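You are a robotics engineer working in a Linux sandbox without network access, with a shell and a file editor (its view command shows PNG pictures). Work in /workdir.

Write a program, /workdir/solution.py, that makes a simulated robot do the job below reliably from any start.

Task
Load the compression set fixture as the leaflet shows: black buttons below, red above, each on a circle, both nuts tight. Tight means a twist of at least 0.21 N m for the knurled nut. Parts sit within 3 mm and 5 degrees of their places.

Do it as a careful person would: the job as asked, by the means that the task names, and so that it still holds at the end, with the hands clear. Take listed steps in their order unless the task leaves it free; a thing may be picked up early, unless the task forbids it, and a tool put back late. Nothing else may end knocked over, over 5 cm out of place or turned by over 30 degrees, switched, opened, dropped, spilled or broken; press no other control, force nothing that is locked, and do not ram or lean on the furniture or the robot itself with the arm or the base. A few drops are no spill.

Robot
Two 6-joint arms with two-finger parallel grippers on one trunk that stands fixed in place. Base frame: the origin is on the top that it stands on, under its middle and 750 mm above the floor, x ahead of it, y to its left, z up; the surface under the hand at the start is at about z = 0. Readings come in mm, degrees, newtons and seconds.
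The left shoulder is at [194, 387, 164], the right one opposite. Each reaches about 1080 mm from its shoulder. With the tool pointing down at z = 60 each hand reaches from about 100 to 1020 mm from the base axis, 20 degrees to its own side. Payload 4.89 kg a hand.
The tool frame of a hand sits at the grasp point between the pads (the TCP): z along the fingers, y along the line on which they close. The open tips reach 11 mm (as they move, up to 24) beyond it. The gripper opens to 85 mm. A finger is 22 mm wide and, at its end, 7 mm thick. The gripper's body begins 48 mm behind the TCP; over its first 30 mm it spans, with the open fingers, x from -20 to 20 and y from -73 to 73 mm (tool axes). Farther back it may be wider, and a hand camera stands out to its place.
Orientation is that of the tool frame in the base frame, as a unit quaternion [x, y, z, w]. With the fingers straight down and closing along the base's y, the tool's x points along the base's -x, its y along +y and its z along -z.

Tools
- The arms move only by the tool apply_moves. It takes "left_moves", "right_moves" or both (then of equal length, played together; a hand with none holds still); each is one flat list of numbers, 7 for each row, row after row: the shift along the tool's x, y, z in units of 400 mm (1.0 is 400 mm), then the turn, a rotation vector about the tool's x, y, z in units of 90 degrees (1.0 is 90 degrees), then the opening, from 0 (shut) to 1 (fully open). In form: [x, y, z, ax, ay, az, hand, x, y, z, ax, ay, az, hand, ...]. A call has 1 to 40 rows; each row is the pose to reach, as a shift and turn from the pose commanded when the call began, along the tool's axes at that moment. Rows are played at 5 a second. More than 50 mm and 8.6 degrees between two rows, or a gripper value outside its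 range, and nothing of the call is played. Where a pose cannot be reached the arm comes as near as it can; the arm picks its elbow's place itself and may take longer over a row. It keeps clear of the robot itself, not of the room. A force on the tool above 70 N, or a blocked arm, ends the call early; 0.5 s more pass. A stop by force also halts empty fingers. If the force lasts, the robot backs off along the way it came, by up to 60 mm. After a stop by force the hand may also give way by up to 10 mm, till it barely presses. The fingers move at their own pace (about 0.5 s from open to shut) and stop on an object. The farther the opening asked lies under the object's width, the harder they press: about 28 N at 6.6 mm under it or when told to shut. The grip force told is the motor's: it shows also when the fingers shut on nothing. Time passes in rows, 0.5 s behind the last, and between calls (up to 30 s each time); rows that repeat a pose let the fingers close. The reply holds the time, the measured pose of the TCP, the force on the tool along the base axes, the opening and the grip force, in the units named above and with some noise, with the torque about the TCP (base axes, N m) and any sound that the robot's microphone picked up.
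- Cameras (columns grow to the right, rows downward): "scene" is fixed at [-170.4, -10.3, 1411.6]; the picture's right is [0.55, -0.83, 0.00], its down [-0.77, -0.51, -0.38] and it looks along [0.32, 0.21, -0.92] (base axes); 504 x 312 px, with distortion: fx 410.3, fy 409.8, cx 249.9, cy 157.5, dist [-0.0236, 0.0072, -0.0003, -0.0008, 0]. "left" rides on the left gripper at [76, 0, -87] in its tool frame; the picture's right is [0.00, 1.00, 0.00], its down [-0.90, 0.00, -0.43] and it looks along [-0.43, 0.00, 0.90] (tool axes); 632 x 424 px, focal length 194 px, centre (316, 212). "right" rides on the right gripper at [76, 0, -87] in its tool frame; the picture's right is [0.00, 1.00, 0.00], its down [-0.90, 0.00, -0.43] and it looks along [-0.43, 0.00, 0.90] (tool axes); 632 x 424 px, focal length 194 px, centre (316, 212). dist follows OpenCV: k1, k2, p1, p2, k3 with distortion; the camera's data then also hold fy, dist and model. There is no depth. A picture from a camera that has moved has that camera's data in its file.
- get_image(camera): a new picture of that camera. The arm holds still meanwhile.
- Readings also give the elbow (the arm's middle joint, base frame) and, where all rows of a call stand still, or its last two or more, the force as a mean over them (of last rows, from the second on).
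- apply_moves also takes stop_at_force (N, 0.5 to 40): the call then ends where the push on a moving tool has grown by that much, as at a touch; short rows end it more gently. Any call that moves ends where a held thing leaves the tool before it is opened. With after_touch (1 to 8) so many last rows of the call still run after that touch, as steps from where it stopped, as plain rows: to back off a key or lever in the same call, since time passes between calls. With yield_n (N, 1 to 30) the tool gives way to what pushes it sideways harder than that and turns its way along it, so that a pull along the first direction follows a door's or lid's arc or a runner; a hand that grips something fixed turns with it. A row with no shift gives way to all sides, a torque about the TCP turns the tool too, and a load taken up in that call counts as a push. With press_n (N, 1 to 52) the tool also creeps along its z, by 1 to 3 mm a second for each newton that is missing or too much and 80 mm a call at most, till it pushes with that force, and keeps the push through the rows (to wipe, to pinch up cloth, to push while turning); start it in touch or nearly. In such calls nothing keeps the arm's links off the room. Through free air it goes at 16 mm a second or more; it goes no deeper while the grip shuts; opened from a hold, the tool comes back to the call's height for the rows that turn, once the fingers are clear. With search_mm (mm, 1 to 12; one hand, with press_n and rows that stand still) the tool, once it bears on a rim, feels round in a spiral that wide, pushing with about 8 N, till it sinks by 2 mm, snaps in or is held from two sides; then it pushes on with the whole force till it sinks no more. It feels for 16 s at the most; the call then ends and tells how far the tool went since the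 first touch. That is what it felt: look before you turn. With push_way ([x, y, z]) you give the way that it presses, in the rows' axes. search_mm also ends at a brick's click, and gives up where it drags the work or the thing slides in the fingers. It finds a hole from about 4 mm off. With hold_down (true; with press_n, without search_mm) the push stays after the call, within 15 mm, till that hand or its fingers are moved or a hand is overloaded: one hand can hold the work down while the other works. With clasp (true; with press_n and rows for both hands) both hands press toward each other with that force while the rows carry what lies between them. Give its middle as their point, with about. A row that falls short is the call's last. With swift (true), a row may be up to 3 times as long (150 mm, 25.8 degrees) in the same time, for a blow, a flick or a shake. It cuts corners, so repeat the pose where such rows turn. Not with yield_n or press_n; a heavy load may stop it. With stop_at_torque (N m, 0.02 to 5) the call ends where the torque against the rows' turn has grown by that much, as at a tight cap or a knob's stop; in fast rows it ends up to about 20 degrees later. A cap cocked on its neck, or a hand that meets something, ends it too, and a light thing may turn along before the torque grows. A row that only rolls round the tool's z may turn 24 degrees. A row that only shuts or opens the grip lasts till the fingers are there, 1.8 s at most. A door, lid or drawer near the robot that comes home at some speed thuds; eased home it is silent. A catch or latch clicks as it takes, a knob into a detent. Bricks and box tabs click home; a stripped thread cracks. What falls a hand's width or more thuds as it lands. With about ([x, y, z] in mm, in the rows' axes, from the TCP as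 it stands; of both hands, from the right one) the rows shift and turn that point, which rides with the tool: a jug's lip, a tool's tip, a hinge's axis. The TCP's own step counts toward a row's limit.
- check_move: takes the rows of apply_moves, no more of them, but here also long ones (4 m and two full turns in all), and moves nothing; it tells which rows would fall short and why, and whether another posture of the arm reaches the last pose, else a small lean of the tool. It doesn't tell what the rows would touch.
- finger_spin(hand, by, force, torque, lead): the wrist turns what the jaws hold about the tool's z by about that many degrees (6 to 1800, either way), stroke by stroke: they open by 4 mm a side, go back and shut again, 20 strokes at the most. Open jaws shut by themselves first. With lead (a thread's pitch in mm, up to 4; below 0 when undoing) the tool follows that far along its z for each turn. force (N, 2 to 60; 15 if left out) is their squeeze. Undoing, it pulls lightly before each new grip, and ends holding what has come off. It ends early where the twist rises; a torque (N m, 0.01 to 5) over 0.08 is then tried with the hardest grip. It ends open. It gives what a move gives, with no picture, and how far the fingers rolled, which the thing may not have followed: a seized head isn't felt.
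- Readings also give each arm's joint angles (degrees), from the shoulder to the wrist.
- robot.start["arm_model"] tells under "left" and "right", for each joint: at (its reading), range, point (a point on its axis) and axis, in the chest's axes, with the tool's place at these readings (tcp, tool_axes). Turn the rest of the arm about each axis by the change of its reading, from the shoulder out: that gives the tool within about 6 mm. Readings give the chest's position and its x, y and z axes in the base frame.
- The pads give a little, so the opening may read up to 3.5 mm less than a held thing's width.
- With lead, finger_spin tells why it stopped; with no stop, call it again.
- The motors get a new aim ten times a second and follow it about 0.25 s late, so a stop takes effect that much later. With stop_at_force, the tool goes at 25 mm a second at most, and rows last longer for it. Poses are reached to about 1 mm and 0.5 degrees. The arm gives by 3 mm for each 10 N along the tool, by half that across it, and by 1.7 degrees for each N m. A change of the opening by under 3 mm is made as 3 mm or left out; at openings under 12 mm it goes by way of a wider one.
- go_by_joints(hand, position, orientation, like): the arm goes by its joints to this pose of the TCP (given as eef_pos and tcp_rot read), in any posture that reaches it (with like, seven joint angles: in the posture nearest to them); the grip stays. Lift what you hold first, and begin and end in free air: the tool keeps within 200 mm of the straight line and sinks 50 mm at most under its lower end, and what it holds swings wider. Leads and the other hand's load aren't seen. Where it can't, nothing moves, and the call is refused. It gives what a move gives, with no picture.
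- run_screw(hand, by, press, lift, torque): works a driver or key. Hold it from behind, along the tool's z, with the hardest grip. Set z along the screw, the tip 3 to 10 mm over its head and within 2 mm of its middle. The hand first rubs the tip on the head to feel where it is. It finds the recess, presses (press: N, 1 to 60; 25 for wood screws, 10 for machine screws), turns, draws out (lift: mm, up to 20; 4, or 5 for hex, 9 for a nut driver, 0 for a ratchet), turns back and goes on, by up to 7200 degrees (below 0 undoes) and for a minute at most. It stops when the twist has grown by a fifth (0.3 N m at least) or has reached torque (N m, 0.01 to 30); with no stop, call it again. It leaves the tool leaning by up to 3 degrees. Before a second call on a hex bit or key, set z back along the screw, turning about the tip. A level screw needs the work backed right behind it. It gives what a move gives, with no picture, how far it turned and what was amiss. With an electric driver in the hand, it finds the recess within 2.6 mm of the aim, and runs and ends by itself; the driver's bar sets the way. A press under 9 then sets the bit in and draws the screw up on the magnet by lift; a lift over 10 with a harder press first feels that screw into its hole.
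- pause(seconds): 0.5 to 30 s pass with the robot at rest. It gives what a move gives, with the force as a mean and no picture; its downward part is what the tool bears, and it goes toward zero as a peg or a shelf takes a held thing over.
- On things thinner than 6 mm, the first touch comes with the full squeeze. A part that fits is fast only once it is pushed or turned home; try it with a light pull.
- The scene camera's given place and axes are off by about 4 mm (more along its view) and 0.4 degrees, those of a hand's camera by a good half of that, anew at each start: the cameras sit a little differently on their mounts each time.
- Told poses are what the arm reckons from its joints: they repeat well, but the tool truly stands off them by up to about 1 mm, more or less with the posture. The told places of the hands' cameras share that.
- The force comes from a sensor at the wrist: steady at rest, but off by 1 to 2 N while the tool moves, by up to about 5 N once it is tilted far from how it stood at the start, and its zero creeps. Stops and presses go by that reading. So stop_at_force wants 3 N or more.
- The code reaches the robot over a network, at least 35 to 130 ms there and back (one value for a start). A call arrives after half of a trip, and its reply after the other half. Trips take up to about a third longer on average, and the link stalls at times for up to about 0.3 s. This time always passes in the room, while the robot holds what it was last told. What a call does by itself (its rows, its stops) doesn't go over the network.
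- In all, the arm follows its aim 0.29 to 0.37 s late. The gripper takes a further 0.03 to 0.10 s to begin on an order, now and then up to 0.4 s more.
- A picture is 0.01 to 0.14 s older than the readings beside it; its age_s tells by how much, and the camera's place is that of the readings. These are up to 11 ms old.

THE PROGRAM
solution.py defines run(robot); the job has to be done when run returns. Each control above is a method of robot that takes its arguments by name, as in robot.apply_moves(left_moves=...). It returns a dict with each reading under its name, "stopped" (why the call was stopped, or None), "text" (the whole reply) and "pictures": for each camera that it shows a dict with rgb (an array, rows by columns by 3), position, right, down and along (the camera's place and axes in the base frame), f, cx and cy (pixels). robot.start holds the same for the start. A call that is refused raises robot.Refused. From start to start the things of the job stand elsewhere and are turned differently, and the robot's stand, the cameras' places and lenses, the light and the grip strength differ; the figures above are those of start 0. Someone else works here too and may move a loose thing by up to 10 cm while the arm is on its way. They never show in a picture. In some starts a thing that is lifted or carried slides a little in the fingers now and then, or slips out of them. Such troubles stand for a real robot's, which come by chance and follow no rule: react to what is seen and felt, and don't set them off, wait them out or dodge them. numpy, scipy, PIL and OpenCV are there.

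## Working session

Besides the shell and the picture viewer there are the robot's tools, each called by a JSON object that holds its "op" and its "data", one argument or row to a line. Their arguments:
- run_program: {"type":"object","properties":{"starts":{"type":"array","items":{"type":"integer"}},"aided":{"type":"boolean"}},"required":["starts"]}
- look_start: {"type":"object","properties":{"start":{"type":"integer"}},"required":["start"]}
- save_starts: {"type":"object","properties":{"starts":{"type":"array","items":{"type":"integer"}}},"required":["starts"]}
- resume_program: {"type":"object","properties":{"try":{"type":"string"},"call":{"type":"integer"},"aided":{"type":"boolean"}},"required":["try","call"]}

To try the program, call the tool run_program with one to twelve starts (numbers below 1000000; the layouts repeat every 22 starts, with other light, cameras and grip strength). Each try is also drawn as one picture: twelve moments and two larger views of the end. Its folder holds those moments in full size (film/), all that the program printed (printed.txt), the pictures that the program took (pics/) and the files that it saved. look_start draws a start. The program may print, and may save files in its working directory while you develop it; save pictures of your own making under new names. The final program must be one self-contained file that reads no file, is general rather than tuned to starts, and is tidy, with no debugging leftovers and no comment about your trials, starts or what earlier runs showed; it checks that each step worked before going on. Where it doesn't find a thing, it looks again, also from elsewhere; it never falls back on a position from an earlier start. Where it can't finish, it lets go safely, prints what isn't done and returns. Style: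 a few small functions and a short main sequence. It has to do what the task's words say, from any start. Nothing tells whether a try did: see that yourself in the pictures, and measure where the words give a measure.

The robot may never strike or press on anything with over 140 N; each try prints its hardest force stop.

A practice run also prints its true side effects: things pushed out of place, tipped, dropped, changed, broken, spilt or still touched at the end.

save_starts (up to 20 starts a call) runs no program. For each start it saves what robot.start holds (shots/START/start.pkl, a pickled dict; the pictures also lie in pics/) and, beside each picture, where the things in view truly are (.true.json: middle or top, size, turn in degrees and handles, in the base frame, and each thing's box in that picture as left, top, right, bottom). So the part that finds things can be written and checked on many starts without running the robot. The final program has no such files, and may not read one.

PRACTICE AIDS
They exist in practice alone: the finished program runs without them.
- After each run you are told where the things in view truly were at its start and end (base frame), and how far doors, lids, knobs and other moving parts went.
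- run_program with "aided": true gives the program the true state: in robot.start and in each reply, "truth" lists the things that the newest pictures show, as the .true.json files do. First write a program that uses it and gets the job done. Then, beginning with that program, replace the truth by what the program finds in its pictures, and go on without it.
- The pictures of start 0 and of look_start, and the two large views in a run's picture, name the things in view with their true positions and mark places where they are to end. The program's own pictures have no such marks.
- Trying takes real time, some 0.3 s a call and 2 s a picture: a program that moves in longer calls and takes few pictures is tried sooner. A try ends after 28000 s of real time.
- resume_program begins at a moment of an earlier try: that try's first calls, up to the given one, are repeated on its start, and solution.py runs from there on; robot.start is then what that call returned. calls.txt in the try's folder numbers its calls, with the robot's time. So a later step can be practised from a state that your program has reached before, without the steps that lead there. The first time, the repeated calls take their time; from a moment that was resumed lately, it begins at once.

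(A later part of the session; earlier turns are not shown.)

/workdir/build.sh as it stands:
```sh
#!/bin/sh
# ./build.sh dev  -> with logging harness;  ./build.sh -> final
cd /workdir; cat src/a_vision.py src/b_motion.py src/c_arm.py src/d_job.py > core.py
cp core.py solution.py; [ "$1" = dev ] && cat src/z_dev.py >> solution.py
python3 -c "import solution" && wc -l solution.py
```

```bash
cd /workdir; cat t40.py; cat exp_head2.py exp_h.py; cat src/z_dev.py
```

```text
# per nip visit: readings, true turn of both nuts, largest button drift so far
import sys,re,glob,numpy as np
def snap(l):
    t=l.split(']')[1].split()
    b=[tuple(map(float,x.split(','))) for x in t if ',' in x]; n=[float(x.split('@')[1]) for x in t if '@' in x]
    return np.array(b),np.array(n)
for d in sorted(sum([glob.glob(f'runs/{r}*') for r in sys.argv[1:]],[])):
    try: L=open(d+'/log.txt').read().split('\n')
    except: continue
    first=None; out=[]; pl=[]; cur=None
    for i,l in enumerate(L):
        s=l.strip()
        if s.startswith('< feel_platen'): pl.append(s.split()[-1])
        if s.startswith('> nip_up'): cur=[]; rest=None
        m=re.search(r' [lr](\d+) .*T \[(.*?)\] w (\S+)',s)
        if cur is not None and m:
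            tz=float(m[2].split(',')[2])
            if m[1]=='1': cur.append(tz-rest)
            elif not cur: rest=tz
        if s.startswith('SNAP'):
            b,n=snap(s)
            if cur is None: first=(b,n); last=n
            elif first is not None and len(n)==2==len(last):
                dr=np.abs(b-first[0]).max() if b.shape==first[0].shape else -1
                t=((last-n+180)%360-180).astype(int); last=n
                out.append(f"{max(cur[1:] or [0])*100:.0f}/{len(cur)-1}({t[0]},{t[1]})d{dr:.0f}"); cur=None
                first=first; keep=first
            if out: cur=None; first=keep
    print(d[5:].replace('_start','/'),f"L{int(d.split('start')[1])%22}",*pl,'|',*out)


MOUNT = {'left': [-2.161, -1.211, -0.275, 0.185, -0.246, -0.054], 'right': [-0.568, 1.098, -2.859, 0.129, 0.035, 0.059]}
def rebuild(robot, base, side=True):
    place = Workplace(robot); place.loaded = list(STACK); place.furniture = []
    for arm in place.arms:
        arm.parked = np.abs(arm.pose[:3] - PARK[arm.hand][:3]).max() < 10; arm.mount = np.array(MOUNT[arm.hand]); arm.opening = min(arm.gap, 85)
    place.base = Thing("base", np.r_[base[:2], 0.0], base[2])
    inspect(place, place.working_arm(), [])
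    if side:
        for view in views_from(place, place.other(place.working_arm()), np.c_[place.base.foot - 75 * direction(place.base.yaw + np.array([90,65,115,-90,-65,-115])) + 85 * UP, place.base.yaw + np.array([90,65,115,-90,-65,-115])], -48):
            if sum('button' in t['name'] and flat(np.array(t['centre']) - place.base.foot) < 70 for t in robot.truth) == 6: break
    for arm in place.arms: park(place, arm)
    snap(place, 'start')
    return place


def snap(place, label=''):
    T = place.arms[0].robot.truth; b = [x for x in T if x['name'] == 'fixture base']
    if not b: return print(label, 'base unseen')
    c = np.array(b[0]['centre']); R = turn(b[0]['yaw'] * UP).T; o = []
    for x in T:
        q = R @ (np.array(x['centre']) - c); k = x['name'].split()[-1][0]
        if k in 'bn' and x is not b[0] and abs(q[0]) < 100 and abs(q[1]) < 40: o.append((k, x['centre'][2] > 33, round(q[0]), f"{q[0]:.0f},{q[1]:.0f}" if k == 'b' else f"n{x['centre'][2]:.0f}@{x['yaw']:.0f}"))
    print(f"t{place.arms[0].robot.t:.0f}", ' '.join(x[3] for x in sorted(o)), label)

MOUNT = {'left': [0.65, 2.65, -2.85, -0.09, -0.18, -0.1], 'right': [-1.34, -1.3, -0.47, -0.01, 0.16, 0.1]}
def old_nips(place, nuts):
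    twist = others_twist = 0
    for _ in range(20):
        previous, twist = twist, persist(place, nip_up, nuts[0])
        if min(previous, twist) > TIGHT: return previous, twist
        if twist > min(others_twist - 0.1, TIGHT): nuts, others_twist = nuts[::-1], twist
def run(robot):
    place = rebuild(robot, (150, 72, 87.8)); place.arms[1].parked = True
    _snap(place)
    nuts = [place.seat(step) for step in STACK[:-3:-1]]
    for nut in nuts: nut.foot[2] = 58.1
    place.arms[0].parked = False
    print(SCHEME(place, nuts[::ORDER])); snap(place, 'end')
    stand_back(place)


# ================= development harness (not part of the final program) =================
import pickle as _pk, time as _tm, traceback as _tb, functools as _ft
np.set_printoptions(suppress=True, precision=2, linewidth=220)
TRACED = 'survey calibrate adjust_camera fetch deliver thread_on start_nut stroke_angle inspect hover park set_aside look_closely search regroup see_fixture see_held_platen lower draw_out feel_for_collar tip_over turn_up find_on_edge reaches feel feel_platen turn_nut run_down nip_up stand_back check_buttons creep'.split()
_L = []; _P = []; _depth = [0]
def _say(*a):
    _L.append('  ' * _depth[0] + ' '.join(str(x) for x in a))
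def _fmt(x):
    if isinstance(x, Thing): return f"{x.kind}{x.foot.round(2)}y{x.yaw:.1f}" + (f"T{x.tilt}s{x.score:.2f}" if x.tilt else '')
    if isinstance(x, Arm): return x.hand
    if isinstance(x, (Workplace, View)): return ''
    if isinstance(x, np.ndarray): return str(x.round(2)) if x.size <= 9 else f'arr{x.shape}'
    if isinstance(x, (list, tuple)): return '(' + ','.join(_fmt(y) for y in x) + ')' if len(x) < 5 else f'list{len(x)}'
    if isinstance(x, float): return f'{x:.2f}'
    return str(x)
_stack = []
def _snap(place):
    T = getattr(place.arms[0].robot, 'truth', None) or []; b = [x for x in T if x['name'] == 'fixture base']
    if not b: return
    c = np.array(b[0]['centre']); R = turn(b[0]['yaw'] * UP).T; o = []
    for x in T:
        q = R @ (np.array(x['centre']) - c); k = x['name'].split()[-1][0]
        if k in 'bn' and x is not b[0] and abs(q[0]) < 100 and abs(q[1]) < 40: o.append((k, x['centre'][2] > 33, round(q[0]), f"{q[0]:.0f},{q[1]:.0f}" if k == 'b' else f"n{x['centre'][2]:.0f}@{x['yaw']:.0f}"))
    _say(f"SNAP t{place.arms[0].robot.t:.0f}", c[:2], ' '.join(x[3] for x in sorted(o)))
def _trace(name):
    if name not in globals(): return
    f = globals()[name]
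    @_ft.wraps(f)
    def g(*a, **k):
        n = len(_L); _say('>', name, *[_fmt(x) for x in a]); _depth[0] += 1; _stack.append((name, [_pk.loads(_pk.dumps(x.__dict__)) if isinstance(x, Thing) else x if isinstance(x,(tuple,str,np.ndarray)) else None for x in a]))
        try: r = f(*a, **k)
        except Trouble as e:
            if not getattr(e,'told',0): _say('!! TROUBLE', e); e.told = 1
            raise
        finally: _depth[0] -= 1; _stack.pop()
        if name == 'see_fixture' and r: r0 = r; r = a[0].base
        if name == 'see_held_platen' and a[0].held.kind == 'platen': _say('held', a[0].held_foot, Rotation.from_matrix(a[0].axes @ a[0].held_axes).as_euler('ZYX', degrees=True))
        if len(_L) == n + 1:
            if name == 'park' and r: _L.pop()
            else: _L[-1] += ' -> ' + _fmt(r)
        else: _say('<', name, _fmt(r))
        if name in ('run_down', 'nip_up', 'stand_back'): _snap(a[0])
        return bool(r) if name == 'see_fixture' else r
    globals()[name] = g
for _n in TRACED: _trace(_n)
class _Spy:
    def __init__(s, r): s.truth = None; s.r = r; s.start = r.start; s.Refused = r.Refused; s.n = 0; s.t = r.start['time']; s.place = None; s.last = dict(r.start)
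    def __getattr__(s, name):
        def call(**k):
            s.n += 1
            try: o = getattr(s.r, name)(**k)
            except s.Refused as e:
                _say(f'#{s.n}', name, 'REFUSED', e); raise
            if name == 'finger_spin' and not hasattr(_Spy, 'k'): _Spy.k = 1; _say([(a, b) for a, b in o.items() if not a.startswith(('left', 'right', 'text', 'pictures', 'truth','chest'))])
            if o.get('truth'): s.truth = o['truth']
            h = k.get('hand') or k.get('camera') or ('left' if 'left_moves' in k else 'right')
            opt = {a: b for a, b in k.items() if not a.endswith('_moves')}
            if name == 'get_image':
                arm = [a for a in s.place.arms if a.hand == h][0]; p = dict(o['pictures'][h]); p['rgb'] = cv2.imencode('.png', p['rgb'])[1]
                _P.append(dict(n=s.n, hand=h, pic=p, truth=o.get('truth'), pose=arm.pose, gap=arm.gap, mount=arm.mount, stack=list(_stack), loaded=len(s.place.loaded),
                               held=arm.held and (arm.held.kind, arm.held_foot, arm.held_axes), base=s.place.base and dict(s.place.base.__dict__)))
                _say(f'#{s.n} pic', len(_P) - 1, *([(t['centre'], t['yaw']) for t in o.get('truth') or [] if 'nut' in t['name'] or 'base' in t['name']] if len(s.place.loaded) > 12 else []))
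            elif name == 'check_move':
                if 'short' in o['text']: _say(f'#{s.n} check', o['text'][:20], o['text'][o['text'].find('(row'):][:90])
            else:
                s.t = o['time']; e = Rotation.from_matrix(Rotation.from_quat(o[h + '_tcp_rot']).as_matrix() @ DOWN).as_euler('ZYX', degrees=True)
                _say(f'#{s.n} t{s.t:.0f}', name if name != 'apply_moves' else f"{h[0]}{len(k[h + '_moves']) // 7}", opt or '', o[h + '_eef_pos'], e.round(1), 'F', o[h + '_contact_force'], 'T', o[h + '_ft_torque'], 'w', o[h + '_opening'], o[h + '_grip_force'], repr(o['stopped']) if 'stop_at_torque' in k else '',
                     *[l.replace('; the commanded pose is now the measured one','').replace('the force on the tool changed by as much as was asked','force') for l in o['text'].split('\n') if not l.startswith(('time', 'left_', 'right_', 'chest', 'left j', 'right j')) and l.strip()])
            return o
        return call
_run = run; _init = Workplace.__init__
def run(robot):
    spy = _Spy(robot); t0 = _tm.time()
    def init(self, r): _init(self, r); spy.place = self
    Workplace.__init__ = init
    try: _run(spy)
    except Exception: _say(_tb.format_exc()); print(_tb.format_exc()[-600:])
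    finally:
        print(f'loaded {len(spy.place.loaded)} sim {spy.t:.0f}s calls {spy.n} pics {len(_P)} real {_tm.time() - t0:.0f}s')
        open('log.txt', 'w').write('\n'.join(_L) + '\n'); _pk.dump(_P, open('pics.pkl', 'wb'))
```

{"op": "run_program", "data": {
  "starts": [237,238,239,240,241]
}}

```text
start 237: the program ran to its end; ended at 919 s after 535 calls; force stops 0; side effects: none; picture: runs/047_start237/film.png
truly, at the start (base frame, mm): fixture base middle [311.0, 358.0, 34.0], turned -96.0 degrees; set button middle [214.0, 283.0, 6.0], turned 16.0 degrees; set button middle [475.0, 84.0, 6.0], turned -9.0 degrees; set button middle [255.0, 204.0, 6.0], turned 145.0 degrees; spacer ring middle [458.0, 206.0, 5.0], turned 1.0 degrees; spacer ring middle [446.0, 467.0, 5.0], turned -148.0 degrees; platen middle [253.0, 647.0, 18.0], turned -124.0 degrees; set button middle [318.0, 29.0, 6.0], turned 164.0 degrees; set button middle [535.0, 36.0, 6.0], turned 23.0 degrees; set button middle [240.0, 140.0, 6.0], turned 112.0 degrees; spacer ring middle [83.0, 90.0, 5.0], turned -136.0 degrees; spacer ring middle [292.0, 109.0, 5.0], turned -34.0 degrees; platen middle [333.0, 593.0, 18.0], turned -124.0 degrees; knurled nut middle [435.0, 367.0, 9.0], turned 121.0 degrees; knurled nut middle [199.0, 442.0, 9.0], turned -122.0 degrees; rubber charge middle [380.0, -52.0, 6.0], turned -94.0 degrees
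truly, at the end (base frame, mm): fixture base middle [311.0, 358.0, 34.0], turned -96.0 degrees; spacer ring middle [304.0, 282.0, 22.0], turned -155.0 degrees; platen middle [253.0, 647.0, 18.0], turned -124.0 degrees; set button middle [318.0, 29.0, 6.0], turned 164.0 degrees; set button middle [535.0, 36.0, 6.0], turned 23.0 degrees; set button middle [240.0, 140.0, 6.0], turned 112.0 degrees; spacer ring middle [83.0, 90.0, 5.0], turned -136.0 degrees; spacer ring middle [303.0, 282.0, 42.0], turned 36.0 degrees; platen middle [311.0, 358.0, 33.0], turned -96.0 degrees; knurled nut middle [435.0, 367.0, 9.0], turned 121.0 degrees; knurled nut middle [199.0, 442.0, 9.0], turned -122.0 degrees; guide pin middle [415.0, -226.0, 50.0], turned -90.0 degrees; leaflet middle [599.0, -360.0, 133.0], turned -90.0 degrees; core pin middle [415.0, -278.0, 26.0], turned -90.0 degrees; core pin middle [415.0, -330.0, 26.0], turned -90.0 degrees; guide pin middle [415.0, -434.0, 50.0], turned -90.0 degrees
Beginning a step anew, as a ring is not where it was.
Beginning a step anew, as a ring did not stay in the hand.
Beginning a step anew, as a ring is not where it was.
Beginning a step anew, as a ring did not stay in the hand.
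Beginning a step anew, as a ring did not stay in the hand.
Beginning a step anew, as a ring did not stay in the hand.
Beginning a step anew, as a ring did not stay in the hand.
Not finished: a ring is not where it was. Parts not loaded: ring, red, red, red, platen, nut, nut.

start 238: the program ran to its end; ended at 1237 s after 673 calls; force stops 0; side effects: none; picture: runs/047_start238/film.png
truly, at the start (base frame, mm): fixture base middle [290.0, 345.0, 34.0], turned -90.0 degrees; set button middle [321.0, 184.0, 6.0], turned 178.0 degrees; set button middle [523.0, 57.0, 6.0], turned 89.0 degrees; set button middle [283.0, 128.0, 6.0], turned -8.0 degrees; spacer ring middle [216.0, 440.0, 5.0], turned -105.0 degrees; spacer ring middle [104.0, 187.0, 5.0], turned 69.0 degrees; platen middle [272.0, 567.0, 18.0], turned -93.0 degrees; set button middle [385.0, 91.0, 6.0], turned -90.0 degrees; set button middle [175.0, 85.0, 6.0], turned -130.0 degrees; set button middle [441.0, 6.0, 6.0], turned -45.0 degrees; spacer ring middle [178.0, 391.0, 5.0], turned 116.0 degrees; spacer ring middle [375.0, 143.0, 5.0], turned -78.0 degrees; platen middle [368.0, 562.0, 18.0], turned -93.0 degrees; knurled nut middle [172.0, 310.0, 9.0], turned -75.0 degrees; knurled nut middle [215.0, 167.0, 9.0], turned -19.0 degrees; inner tube middle [310.0, -29.0, 12.0], turned -90.0 degrees
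truly, at the end (base frame, mm): fixture base middle [289.0, 345.0, 34.0], turned -90.0 degrees; spacer ring middle [289.0, 269.0, 42.0], turned -105.0 degrees; platen middle [289.0, 346.0, 53.0], turned -90.0 degrees; spacer ring middle [289.0, 269.0, 22.0], turned -78.0 degrees; platen middle [289.0, 345.0, 33.0], turned -90.0 degrees; knurled nut middle [290.0, 421.0, 66.0], turned -131.0 degrees; knurled nut middle [289.0, 269.0, 67.0], turned -146.0 degrees; guide pin middle [415.0, -226.0, 50.0], turned -90.0 degrees; leaflet middle [599.0, -360.0, 133.0], turned -90.0 degrees; core pin middle [415.0, -278.0, 26.0], turned -90.0 degrees; core pin middle [415.0, -330.0, 26.0], turned -90.0 degrees; guide pin middle [415.0, -434.0, 50.0], turned -90.0 degrees; core pin middle [415.0, -382.0, 26.0], turned -90.0 degrees; pin block middle [415.0, -330.0, 10.0], turned -90.0 degrees; mould base middle [290.0, -330.0, 12.0], turned -90.0 degrees; rubber charge middle [380.0, -140.0, 6.0], turned -85.0 degrees
The fixture is loaded, and its nuts bore 0.31 and 0.31 N m.

start 239: the program ran to its end; ended at 716 s after 430 calls; force stops 0; side effects: none; picture: runs/047_start239/film.png
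truly, at the start (base frame, mm): fixture base middle [290.0, 345.0, 34.0], turned -90.0 degrees; set button middle [125.0, 320.0, 6.0], turned 176.0 degrees; set button middle [370.0, 262.0, 6.0], turned -60.0 degrees; spacer ring middle [468.0, 350.0, 5.0], turned -166.0 degrees; spacer ring middle [522.0, 12.0, 5.0], turned -97.0 degrees; platen middle [291.0, 643.0, 18.0], turned -109.0 degrees; set button middle [299.0, 61.0, 6.0], turned 109.0 degrees; set button middle [388.0, 138.0, 6.0], turned -60.0 degrees; set button middle [348.0, 87.0, 6.0], turned -88.0 degrees; spacer ring middle [162.0, 371.0, 5.0], turned 158.0 degrees; platen middle [382.0, 612.0, 18.0], turned -109.0 degrees; knurled nut middle [316.0, 177.0, 9.0], turned -111.0 degrees; knurled nut middle [409.0, 425.0, 9.0], turned 17.0 degrees; rubber charge middle [380.0, -52.0, 6.0], turned -94.0 degrees; inner tube middle [310.0, -29.0, 12.0], turned -90.0 degrees; plate rest middle [337.0, 628.0, 7.0], turned -109.0 degrees
truly, at the end (base frame, mm): fixture base middle [290.0, 345.0, 34.0], turned -90.0 degrees; spacer ring middle [290.0, 269.0, 22.0], turned 134.0 degrees; platen middle [291.0, 345.0, 33.0], turned -90.0 degrees; spacer ring middle [290.0, 269.0, 42.0], turned -40.0 degrees; platen middle [290.0, 346.0, 54.0], turned -90.0 degrees; knurled nut middle [314.0, 225.0, 16.0], turned -113.0 degrees; knurled nut middle [290.0, 269.0, 74.0], turned -102.0 degrees; guide pin middle [415.0, -226.0, 50.0], turned -90.0 degrees; leaflet middle [599.0, -360.0, 133.0], turned -90.0 degrees; core pin middle [415.0, -278.0, 26.0], turned -90.0 degrees; core pin middle [415.0, -330.0, 26.0], turned -90.0 degrees; guide pin middle [415.0, -434.0, 50.0], turned -90.0 degrees; core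 pin middle [415.0, -382.0, 26.0], turned -90.0 degrees; pin block middle [415.0, -330.0, 10.0], turned -90.0 degrees; mould base middle [290.0, -330.0, 12.0], turned -90.0 degrees; rubber charge middle [380.0, -140.0, 6.0], turned -85.0 degrees
Beginning a step anew, as a nut did not stay in the hand.
Beginning a step anew, as no nut was found within reach.
Beginning a step anew, as no nut was found within reach.
Beginning a step anew, as no nut was found within reach.
Beginning a step anew, as no nut was found within reach.
Beginning a step anew, as no nut was found within reach.
Beginning a step anew, as no nut was found within reach.
Not finished: no nut was found within reach. Parts not loaded: nut.

start 240: the program ran to its end; ended at 1228 s after 656 calls; force stops 0; side effects: none; picture: runs/047_start240/film.png
truly, at the start (base frame, mm): fixture base middle [290.0, 345.0, 34.0], turned -90.0 degrees; set button middle [196.0, 63.0, 6.0], turned -71.0 degrees; set button middle [374.0, 219.0, 6.0], turned -55.0 degrees; set button middle [453.0, 237.0, 6.0], turned -1.0 degrees; spacer ring middle [120.0, 300.0, 5.0], turned -163.0 degrees; spacer ring middle [184.0, 408.0, 5.0], turned -71.0 degrees; platen middle [262.0, 568.0, 18.0], turned -74.0 degrees; set button middle [385.0, 444.0, 6.0], turned 60.0 degrees; set button middle [187.0, 267.0, 6.0], turned -55.0 degrees; set button middle [123.0, 145.0, 6.0], turned -104.0 degrees; spacer ring middle [471.0, 323.0, 5.0], turned -74.0 degrees; spacer ring middle [321.0, 79.0, 5.0], turned 63.0 degrees; platen middle [354.0, 594.0, 18.0], turned -74.0 degrees; knurled nut middle [162.0, 352.0, 9.0], turned -71.0 degrees; knurled nut middle [439.0, 614.0, 9.0], turned -85.0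 degrees; inner tube middle [310.0, -29.0, 12.0], turned -90.0 degrees
truly, at the end (base frame, mm): fixture base middle [290.0, 345.0, 34.0], turned -90.0 degrees; spacer ring middle [289.0, 269.0, 42.0], turned 167.0 degrees; platen middle [289.0, 345.0, 54.0], turned 89.0 degrees; spacer ring middle [289.0, 269.0, 22.0], turned 32.0 degrees; platen middle [290.0, 345.0, 33.0], turned -90.0 degrees; knurled nut middle [290.0, 421.0, 66.0], turned -168.0 degrees; knurled nut middle [289.0, 269.0, 67.0], turned -145.0 degrees; guide pin middle [415.0, -226.0, 50.0], turned -90.0 degrees; leaflet middle [599.0, -360.0, 133.0], turned -90.0 degrees; core pin middle [415.0, -278.0, 26.0], turned -90.0 degrees; core pin middle [415.0, -330.0, 26.0], turned -90.0 degrees; guide pin middle [415.0, -434.0, 50.0], turned -90.0 degrees; core pin middle [415.0, -382.0, 26.0], turned -90.0 degrees; pin block middle [415.0, -330.0, 10.0], turned -90.0 degrees; mould base middle [290.0, -330.0, 12.0], turned -90.0 degrees; rubber charge middle [380.0, -140.0, 6.0], turned -85.0 degrees
Beginning a step anew, as a ring did not stay in the hand.
Beginning a step anew, as a red did not stay in the hand.
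Beginning a step anew, as a platen cannot be reached.
Beginning a step anew, as a nut did not stay in the hand.
The fixture is loaded, and its nuts bore 0.44 and 0.36 N m.

start 241: the program ran to its end; ended at 674 s after 436 calls; force stops 0; side effects: none; picture: runs/047_start241/film.png
truly, at the start (base frame, mm): fixture base middle [290.0, 245.0, 34.0], turned -90.0 degrees; set button middle [180.0, 77.0, 6.0], turned 99.0 degrees; set button middle [160.0, 313.0, 6.0], turned 48.0 degrees; set button middle [349.0, 85.0, 6.0], turned 3.0 degrees; spacer ring middle [468.0, 287.0, 5.0], turned -62.0 degrees; spacer ring middle [270.0, 112.0, 5.0], turned -146.0 degrees; platen middle [332.0, 507.0, 18.0], turned -91.0 degrees; set button middle [400.0, 238.0, 6.0], turned -35.0 degrees; set button middle [372.0, 311.0, 6.0], turned -149.0 degrees; set button middle [303.0, -52.0, 6.0], turned 47.0 degrees; spacer ring middle [271.0, 408.0, 5.0], turned -9.0 degrees; spacer ring middle [419.0, 136.0, 5.0], turned 64.0 degrees; platen middle [428.0, 506.0, 18.0], turned -91.0 degrees; knurled nut middle [265.0, 41.0, 9.0], turned -71.0 degrees; knurled nut middle [191.0, 448.0, 9.0], turned -137.0 degrees; leaflet middle [612.0, 197.0, 133.0], turned -90.0 degrees
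truly, at the end (base frame, mm): fixture base middle [290.0, 245.0, 34.0], turned -90.0 degrees; spacer ring middle [290.0, 169.0, 42.0], turned -97.0 degrees; platen middle [290.0, 245.0, 54.0], turned 90.0 degrees; platen middle [290.0, 245.0, 33.0], turned 90.0 degrees; knurled nut middle [290.0, 169.0, 74.0], turned -89.0 degrees; knurled nut middle [203.0, 458.0, 16.0], turned -175.0 degrees; guide pin middle [415.0, -326.0, 50.0], turned -90.0 degrees; core pin middle [415.0, -378.0, 26.0], turned -90.0 degrees; leaflet middle [599.0, -460.0, 133.0], turned -90.0 degrees; rubber charge middle [380.0, -240.0, 6.0], turned -85.0 degrees; core pin middle [415.0, -430.0, 26.0], turned -90.0 degrees; inner tube middle [310.0, -265.0, 12.0], turned -90.0 degrees; pin block middle [415.0, -430.0, 10.0], turned -90.0 degrees; inner tube middle [310.0, -197.0, 12.0], turned -90.0 degrees; rubber charge middle [380.0, -152.0, 6.0], turned -94.0 degrees; core pin middle [415.0, -482.0, 26.0], turned -90.0 degrees
Beginning a step anew, as a ring did not stay in the hand.
Beginning a step anew, as a black button is off its circle.
Beginning a step anew, as a nut did not stay in the hand.
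Beginning a step anew, as no nut was found within reach.
Beginning a step anew, as no nut was found within reach.
Beginning a step anew, as no nut was found within reach.
Beginning a step anew, as no nut was found within reach.
Beginning a step anew, as no nut was found within reach.
Beginning a step anew, as no nut was found within reach.
Not finished: no nut was found within reach. Parts not loaded: nut.
```

```bash
cd /workdir
rm -r src; cp -r src_old9 src; ./build.sh; cmp solution.py final_v2.py; ls runs/047_start237 runs/047_start239; ls runs/047_start239/pics | tail -70 | tr '\n' ' '; sed -n 208,440p src/d_job.py
```

```text
1447 solution.py
runs/047_start237:
calls.txt
film
film.png
pics
printed.txt
solution.py

runs/047_start239:
calls.txt
film
film.png
pics
printed.txt
solution.py
280_right.json 280_right.png 288_right.json 288_right.png 295_right.json 295_right.png 299_right.json 299_right.png 307_right.json 307_right.png 313_right.json 313_right.png 317_right.json 317_right.png 325_right.json 325_right.png 328_right.json 328_right.png 337_right.json 337_right.png 341_right.json 341_right.png 348_right.json 348_right.png 354_right.json 354_right.png 363_left.json 363_left.png 373_left.json 373_left.png 376_left.json 376_left.png 379_left.json 379_left.png 386_left.json 386_left.png 390_left.json 390_left.png 402_left.json 402_left.png 405_left.json 405_left.png 420_left.json 420_left.png 424_left.json 424_left.png 438_left.json 438_left.png 439_left.json 439_left.png 442_left.json 442_left.png 446_left.json 446_left.png 449_left.json 449_left.png 453_left.json 453_left.png 456_left.json 456_left.png 460_left.json 460_left.png 463_left.json 463_left.png 466_left.json 466_left.png 469_left.json 469_left.png 472_left.json 472_left.png     lacking = filter(place.lacks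, view.likeness)
    fallen = merge([part for kind in lacking for part in find_on_edge(place, view, kind, seen)], 16)
    place.note(fallen)
    return seen + fallen


def search(place, kind):
    """Looks round the hand, then over the whole table, till no part of the kind is lacking."""
    arm = place.working_arm()
    nearby = views_of(place, arm, arm.pose[:3])
    for view in chain(nearby, *(views_of_table(place, change) for change in LOOKOUT_CHANGES)):
        notice(place, view)
        if not place.lacks(kind):
            return
    place.least_match = 0.75  # the part may lean on something


def base_sightings(place, view):
    """Places of the base, by the circles or the two rings on the fixture's uppermost plate."""
    z, yaw = place.deck().top[2], place.base.yaw
    fits = [fit_circles(view, np.r_[plate.foot[:2], z], turn(plate.yaw * UP))
            for plate in find_plates(view, z) if abs(plate.top[2] - z) < 2.5]
    slips = place.base.foot + np.outer(CIRCLES[::2], direction(yaw))  # where a ring or nut passes for the third circle
    marks = [(middle, axes[:, 0]) for middle, axes, support in fits if support > 0.7 and flat(middle - slips).min() > 6]
    rings = [part.foot for part in find_rounds(view, z)
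             if part.kind == "ring" and all(flat(part.foot - loose.foot) > 28 for loose in place.loose("ring"))]
    marks += [((a + b) / 2, a - b) for a, b in combinations(rings, 2) if abs(flat(a - b) - 2 * STUDS[1]) < 2.5]
    return [Thing("base", middle * [1, 1, 0], yaw + wrap(bearing(along) - yaw, 180)) for middle, along in marks]


def see_fixture(place, view):
    """Brings the base's place up to date, if the picture shows it; it takes two pictures to show it elsewhere."""
    sightings = base_sightings(place, view)
    for known, seen in product([place.base] + place.doubtful, sightings):
        if flat(seen.foot - known.foot) < 10:
            place.base, place.doubtful = seen, []
            return True
    place.doubtful = sightings or place.doubtful
    return False


def see_held_platen(arm):
    """Finds how a platen lies in the hand; it may have slid down or tipped."""
    if arm.held.kind != "platen":
        return
    view, axes = arm.look(), arm.axes @ arm.held_axes
    top = arm.foot_of_held() + HEIGHT["platen"] * axes[:, 2]
    fits = [fit_circles(view, top - slide * UP, axes, 5, 5, (7, 5, 3, 2.5, 2.5)) for slide in (0, 4, 8, 12)]
    top, axes, support = max(fits, key=lambda fit: fit[2])
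    if support > 0.55:
        arm.held_foot = (top - HEIGHT["platen"] * axes[:, 2] - arm.pose[:3]) @ arm.axes
        arm.held_axes = arm.axes.T @ axes


# ---------------------------------------------------------------- picking

NO_LEAN = (0, 0)
LEANS = [(pitch, 0) for pitch in range(-36, 49, 12)]
TIPPING_LEANS = (60, 0), (-30, 0)  # the hand swings from the one to the other to tip a part by a quarter turn
STROKES = np.arange(45, 151, 15)  # how far the hand may turn a nut before it grips anew
PLATEN_END = 70.0  # where a platen is held to be slid, from its middle
SLIDE = 12.0  # how far down a part may have slid in the fingers


def lean_of(pose):
    return tuple(12 * np.round(pose[4:] / 12))


def grasp_pose(part, yaw, lean, tips=None):
    """The pose at which the shut fingers hold the part where it stands, their tips so far above its underside."""
    pose = np.r_[part.foot, yaw, lean]
    axes, pitch = tool_axes(pose), np.radians(lean[0])
    end = (tips or max(part.height / 2 - 7.5, 1.5)) + PAD_HALF_WIDTH * abs(np.sin(pitch))
    towards_corner = np.clip(15 * pitch, -8, 8) * np.cos(pitch) * direction(yaw)
    return shifted(pose, end * UP - towards_corner - fingertip(WIDTH[part.kind] - 2) * axes[:, 2])


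def stances(place, arm, part, lean):
    """Costs and poses at which the arm could hold the part where it stands, best first."""
    yaws = part.yaw + np.arange(0, 360, 180 if part.oblong else 15)
    poses = np.array([unwound(arm.hand, grasp_pose(part, yaw, lean)) for yaw in yaws])
    above = [np.array([backed_off(pose, back) for pose in poses]) for back in (0, 15, 35, 55, LOOK_DISTANCE)]
    things = [t for t in place.obstacles() if t.kind == "leaflet"
              or t.top[2] > part.foot[2] + 3 and (t.kind != part.kind or flat(t.foot - part.foot) > 8)]
    spheres = hand_spheres(WIDTH[part.kind] + JAW_PLAY)
    gap, trunk, slack = np.min([place.room(arm, level, spheres, things) for level in above], 0)
    cost = (8 * np.exp(-gap / 4) + 23 * np.exp(-trunk / 12) + 3 * np.exp(-slack / 10)
            + 1.5 * max(lean[0] / 12, -lean[0] / 8) ** 1.5
            + (posture(arm.hand, poses)[2] / 130) ** 2 + abs(poses[:, 3] - arm.pose[3]) / 400
            + 3 * arm.parked + place.tries[arm, lean] ** 2)
    least_gap = 14 if lean == TIPPING_LEANS[0] else 1  # leaning so far, the gripper's body hangs low over the table
    free = np.flatnonzero((gap > least_gap) & (trunk > 0) & (slack > 0))
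    return [(cost[i], poses[i]) for i in free[np.argsort(cost[free])]]


def best_stroke(ways, pose):
    """Cost and angle of the best clockwise turn from the pose that stays among the free stances."""
    costs = {round((pose[3] - free[3]) / 15): cost for cost, free in ways}
    return min((max(costs.get(i, np.inf) for i in range(angle // 15 + 1)) + 600 / angle, angle) for angle in STROKES)


def seat_stances(place, arm, seat, lean):
    """The stances at a seat; at a nut's, the hand needs room to turn."""
    ways = stances(place, arm, seat, lean)
    if seat.kind == "nut":
        ways = [(cost, pose) for _, pose in ways if (cost := best_stroke(ways, pose)[0]) < np.inf]
    return sorted(ways, key=lambda way: way[0])


def approach(place, arm, poses, rise):
    """The first of the poses that the arm reaches from rise above, and the path to a look's distance before it."""
    for pose in poses if park(place, place.other(arm)) else []:
        start = backed_off(pose, LOOK_DISTANCE)
        onward = with_margin([start, shifted(pose, rise * UP), shifted(pose, -3 * UP)])
        path = [] if np.abs(start - arm.pose).max() < 5 else way(place, arm, start, onward)
        if path is not None:
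            return pose, path
    return None, []


def hover(place, arm, poses, rise=0.0):
    """Takes the arm to a look's distance before one of the poses; gives that pose, or None."""
    pose, path = approach(place, arm, poses, rise)
    if len(path):
        follow(place, arm, path)
    return pose


def rise_over(seat):
    """From how far above its seat a part is lowered."""
    return SLIDE + (10 if seat.kind in BUTTONS else HEIGHT["stud"] - seat.foot[2])


def reaches(place, seat, arm, lean):
    poses = [pose for _, pose in seat_stances(place, arm, seat, lean)]
    return approach(place, arm, poses, rise_over(seat))[0] is not None


def grips(place, step):
    """Ways to take a part for the step; those that do not lead straight to the seat cost more."""
    for arm, lean in product(place.arms, LEANS):
        onward = seat_stances(place, arm, place.seat(step), lean)
        for part, along in product(place.loose(step[0]), (0, -PLATEN_END, PLATEN_END) if step[0] == "platen" else [0]):
            off_centre, direct = along * direction(part.yaw), bool(onward) and not along
            extra = onward[0][0] if direct else 50 + abs(along) / 2
            on_fixture = distance_to(place.deck(), part.foot) < 1
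            if ways := stances(place, arm, part.moved(off_centre), lean):
                cost = ways[0][0] + extra - 80 * on_fixture
                yield cost, [pose for _, pose in ways[:8]], arm, part, off_centre, direct


def choose_grip(place, step):
    """Brings a hand before the part that is best to take for the step."""
    reaches_seat = cache(partial(reaches, place, place.seat(step)))
    for _, poses, arm, part, off_centre, direct in sorted(grips(place, step), key=lambda grip: grip[0]):
        arm.opening, lean = WIDTH[part.kind] + JAW_PLAY, lean_of(poses[0])
        if (not direct or reaches_seat(arm, lean)) and (pose := hover(place, arm, poses)) is not None:
            place.tries[arm, lean] += 1
            return arm, pose, part, off_centre, direct
    raise Trouble(f"no {step[0]} was found within reach")


def look_closely(place, arm, part):
    """The part as the hand's camera now shows it; the looking ends when it has turned up elsewhere."""
    place.parts.remove(part)
    others = len(place.loose(part.kind))
    for view in views_of(place, arm, part.foot):
        for seen in notice(place, view):
            if seen.kind == part.kind and flat(seen.foot - part.foot) < 8:
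                return seen
        if len(place.loose(part.kind)) > others and not place.lacks(part.kind):
            break
    raise Trouble(f"a {part.kind} is not where it was")


def reach_down(arm, pose):
    arm.go(backed_off(pose, 26))
    if arm.go(pose, step=5, stop_at_force=8):
        raise Trouble("something is in the fingers' way")


def feel_for_collar(arm, nut, pose):
    """Notes whether the nut that the pose would grip is turned over, by the width of its top."""
    opening = arm.opening
    reach_down(arm, shifted(pose, 12 * UP))
    arm.set_jaws(WIDTH["nut"] / 2)
    narrow = WIDTH["nut"] / 2 + 2 < arm.gap < WIDTH["nut"] - 4
    arm.set_jaws(opening)
    if narrow:
        arm.go(backed_off(pose, LOOK_DISTANCE))
        knurl_drop = sum(KNURL) - HEIGHT["nut"]
        nut.foot[:2] = (fit_round(arm.look(), "nut", nut.foot - knurl_drop * UP) or nut).foot[:2]
        nut.tilt = TURNED_OVER


def draw_out(place, arm):
    """Slides the platen that is held by one end a little away from the robot; its rest may come along."""
    platen = arm.held
    shift = 28 * max(direction(platen.yaw + np.array([90, -90])), key=lambda across: across @ from_nearer_foot(platen))
    arm.go(shifted(arm.pose, shift), step=5, stop_at_force=20)
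    arm.release()
    place.parts.append(platen.moved(shift))
    place.furniture += [thing.moved(shift) for thing in place.furniture if thing.kind == "rest"]


def fetch(place, step):
    """Picks up a part for the step; gives the arm that holds it and the hand's lean."""
    if place.lacks(step[0]):
        search(place, step[0])
    arm, pose, part, off_centre, direct = choose_grip(place, step)
    part, lean = look_closely(place, arm, part), lean_of(pose)
    yaw = pose[3] + wrap(part.yaw - pose[3], 180) if part.oblong else pose[3]
    on_rest = part.kind == "platen" and part.foot[2] > HEIGHT["rest"] - 3
    pose = grasp_pose(part.moved(off_centre), yaw, lean, tips=-5 if on_rest and direct else None)
    if hover(place, arm, [pose]) is None:
        raise Trouble(f"a {part.kind} cannot be reached")
    place.parts.remove(part)
    if part.kind == "nut" and part.tilt == UPRIGHT:
        feel_for_collar(arm, part, pose)
    reach_down(arm, pose)
    arm.grip(part)
    if off_centre.any():
        draw_out(place, arm)
        raise Trouble("a platen lies too near the robot to be lifted")
    arm.go(backed_off(pose, LOOK_DISTANCE))
    return arm, lean


# ---------------------------------------------------------------- placing

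PECKS = np.vstack([np.zeros((3, 3)), 1.2 * direction(np.arange(0, 360, 60)), 2.4 * direction(np.arange(0, 360, 40))])
```

View /workdir/runs/047_start237/film.png

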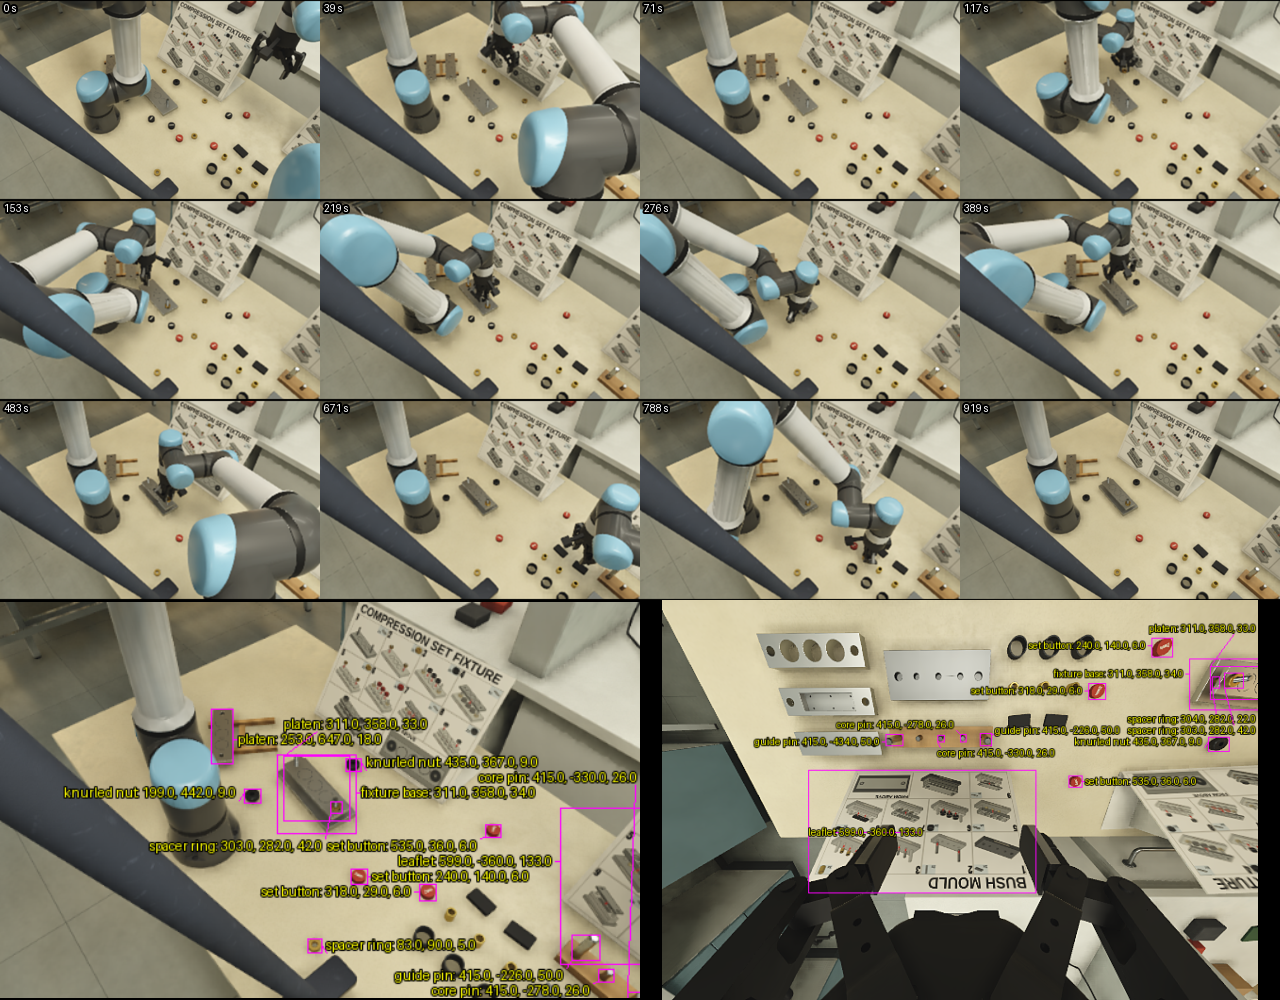

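```bash
cd /workdir && head -5 runs/047_start237/calls.txt; tail -170 runs/047_start237/calls.txt | grep -v check_move | cut -c1-150 | head -130; ls runs/047_start237/pics | grep png | tail -80 | tr '\n' ' '; cat runs/047_start237/pics/$(ls runs/047_start237/pics | grep json | tail -1)
```

```text
1 0.2 s check_move
2 3.3 s apply_moves
3 3.5 s check_move
4 7.0 s apply_moves
5 7.2 s get_image
366 633.8 s apply_moves
367 633.9 s get_image
369 638.3 s apply_moves
370 642.1 s apply_moves
371 642.2 s get_image
373 647.1 s apply_moves
374 647.3 s get_image
376 651.3 s apply_moves
377 651.5 s get_image
379 656.5 s apply_moves
380 656.6 s get_image
381 658.7 s apply_moves
382 660.2 s apply_moves
383 660.4 s get_image
384 661.1 s get_image
386 665.9 s apply_moves
387 666.1 s get_image
389 671.0 s apply_moves
390 674.7 s apply_moves
391 674.9 s get_image
393 679.9 s apply_moves
394 680.1 s get_image
396 684.8 s apply_moves
397 688.5 s apply_moves
398 688.6 s get_image
400 692.5 s apply_moves
401 695.7 s apply_moves
402 695.9 s get_image
404 701.0 s apply_moves
405 701.1 s get_image
407 705.3 s apply_moves
408 705.5 s get_image
410 709.8 s apply_moves
411 710.0 s get_image
413 713.3 s apply_moves
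414 713.5 s get_image
416 719.1 s apply_moves
419 724.2 s apply_moves
420 728.4 s apply_moves
421 732.5 s apply_moves
422 732.6 s get_image
424 737.5 s apply_moves
425 737.7 s get_image
427 742.5 s apply_moves
428 744.0 s apply_moves
429 746.3 s apply_moves
430 748.3 s apply_moves
431 750.0 s apply_moves
432 751.6 s apply_moves
433 751.8 s get_image
434 752.1 s get_image
436 757.0 s apply_moves
437 757.2 s get_image
440 760.5 s apply_moves
441 760.7 s get_image
443 765.5 s apply_moves
444 765.6 s get_image
446 770.2 s apply_moves
447 773.9 s apply_moves
448 774.1 s get_image
450 779.1 s apply_moves
451 779.2 s get_image
453 781.7 s apply_moves
454 783.3 s apply_moves
455 785.6 s apply_moves
456 787.5 s apply_moves
457 789.3 s apply_moves
458 790.8 s apply_moves
459 791.0 s get_image
460 791.5 s get_image
462 796.4 s apply_moves
463 796.5 s get_image
465 801.1 s apply_moves
466 804.8 s apply_moves
467 805.0 s get_image
469 810.0 s apply_moves
470 810.1 s get_image
473 813.6 s apply_moves
474 813.7 s get_image
476 818.5 s apply_moves
477 818.6 s get_image
479 823.1 s apply_moves
480 826.9 s apply_moves
481 827.0 s get_image
483 832.0 s apply_moves
484 832.1 s get_image
486 834.7 s apply_moves
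487 836.3 s apply_moves
488 838.6 s apply_moves
489 840.5 s apply_moves
490 842.3 s apply_moves
491 843.8 s apply_moves
492 843.9 s get_image
493 844.3 s get_image
495 849.1 s apply_moves
496 849.3 s get_image
498 853.8 s apply_moves
499 857.5 s apply_moves
500 857.8 s get_image
502 862.9 s apply_moves
503 863.0 s get_image
506 866.7 s apply_moves
507 866.9 s get_image
509 871.7 s apply_moves
510 871.9 s get_image
512 876.4 s apply_moves
513 880.2 s apply_moves
514 880.3 s get_image
516 885.4 s apply_moves
517 885.5 s get_image
519 888.1 s apply_moves
520 889.7 s apply_moves
521 892.1 s apply_moves
522 894.0 s apply_moves
523 895.8 s apply_moves
524 897.3 s apply_moves
525 897.5 s get_image
528 901.4 s apply_moves
529 901.5 s get_image
530 903.5 s apply_moves
531 905.2 s apply_moves
533 910.1 s apply_moves
534 914.7 s apply_moves
535 919.0 s apply_moves
268_left.png 271_left.png 275_left.png 280_left.png 283_left.png 286_left.png 289_left.png 293_left.png 298_right.png 301_right.png 304_right.png 308_right.png 316_right.png 319_right.png 329_right.png 333_right.png 336_right.png 341_right.png 344_right.png 348_right.png 352_right.png 355_right.png 359_right.png 363_right.png 366_right.png 370_right.png 373_right.png 378_right.png 387_right.png 388_right.png 391_right.png 396_right.png 399_right.png 403_right.png 408_right.png 412_right.png 416_right.png 419_right.png 422_right.png 425_right.png 428_right.png 429_right.png 432_right.png 437_right.png 440_right.png 444_right.png 448_right.png 451_right.png 454_right.png 458_right.png 461_right.png 469_left.png 472_left.png 481_left.png 482_left.png 485_left.png 489_left.png 492_left.png 496_left.png 499_left.png 508_left.png 509_left.png 512_left.png 516_left.png 519_left.png 523_left.png 526_left.png 530_left.png 534_left.png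 542_left.png 543_left.png 546_left.png 550_left.png 553_left.png 557_left.png 560_left.png 565_left.png 568_left.png 576_left.png 580_left.png {"position": [233.1, -19.1, 173.9], "right": [0.7063, 0.7079, -0.0048], "down": [0.5613, -0.5559, 0.6132], "along": [0.4313, -0.4359, -0.7899], "f": 193.9, "cx": 316.0, "cy": 212.0, "age_s": 0.039}
```

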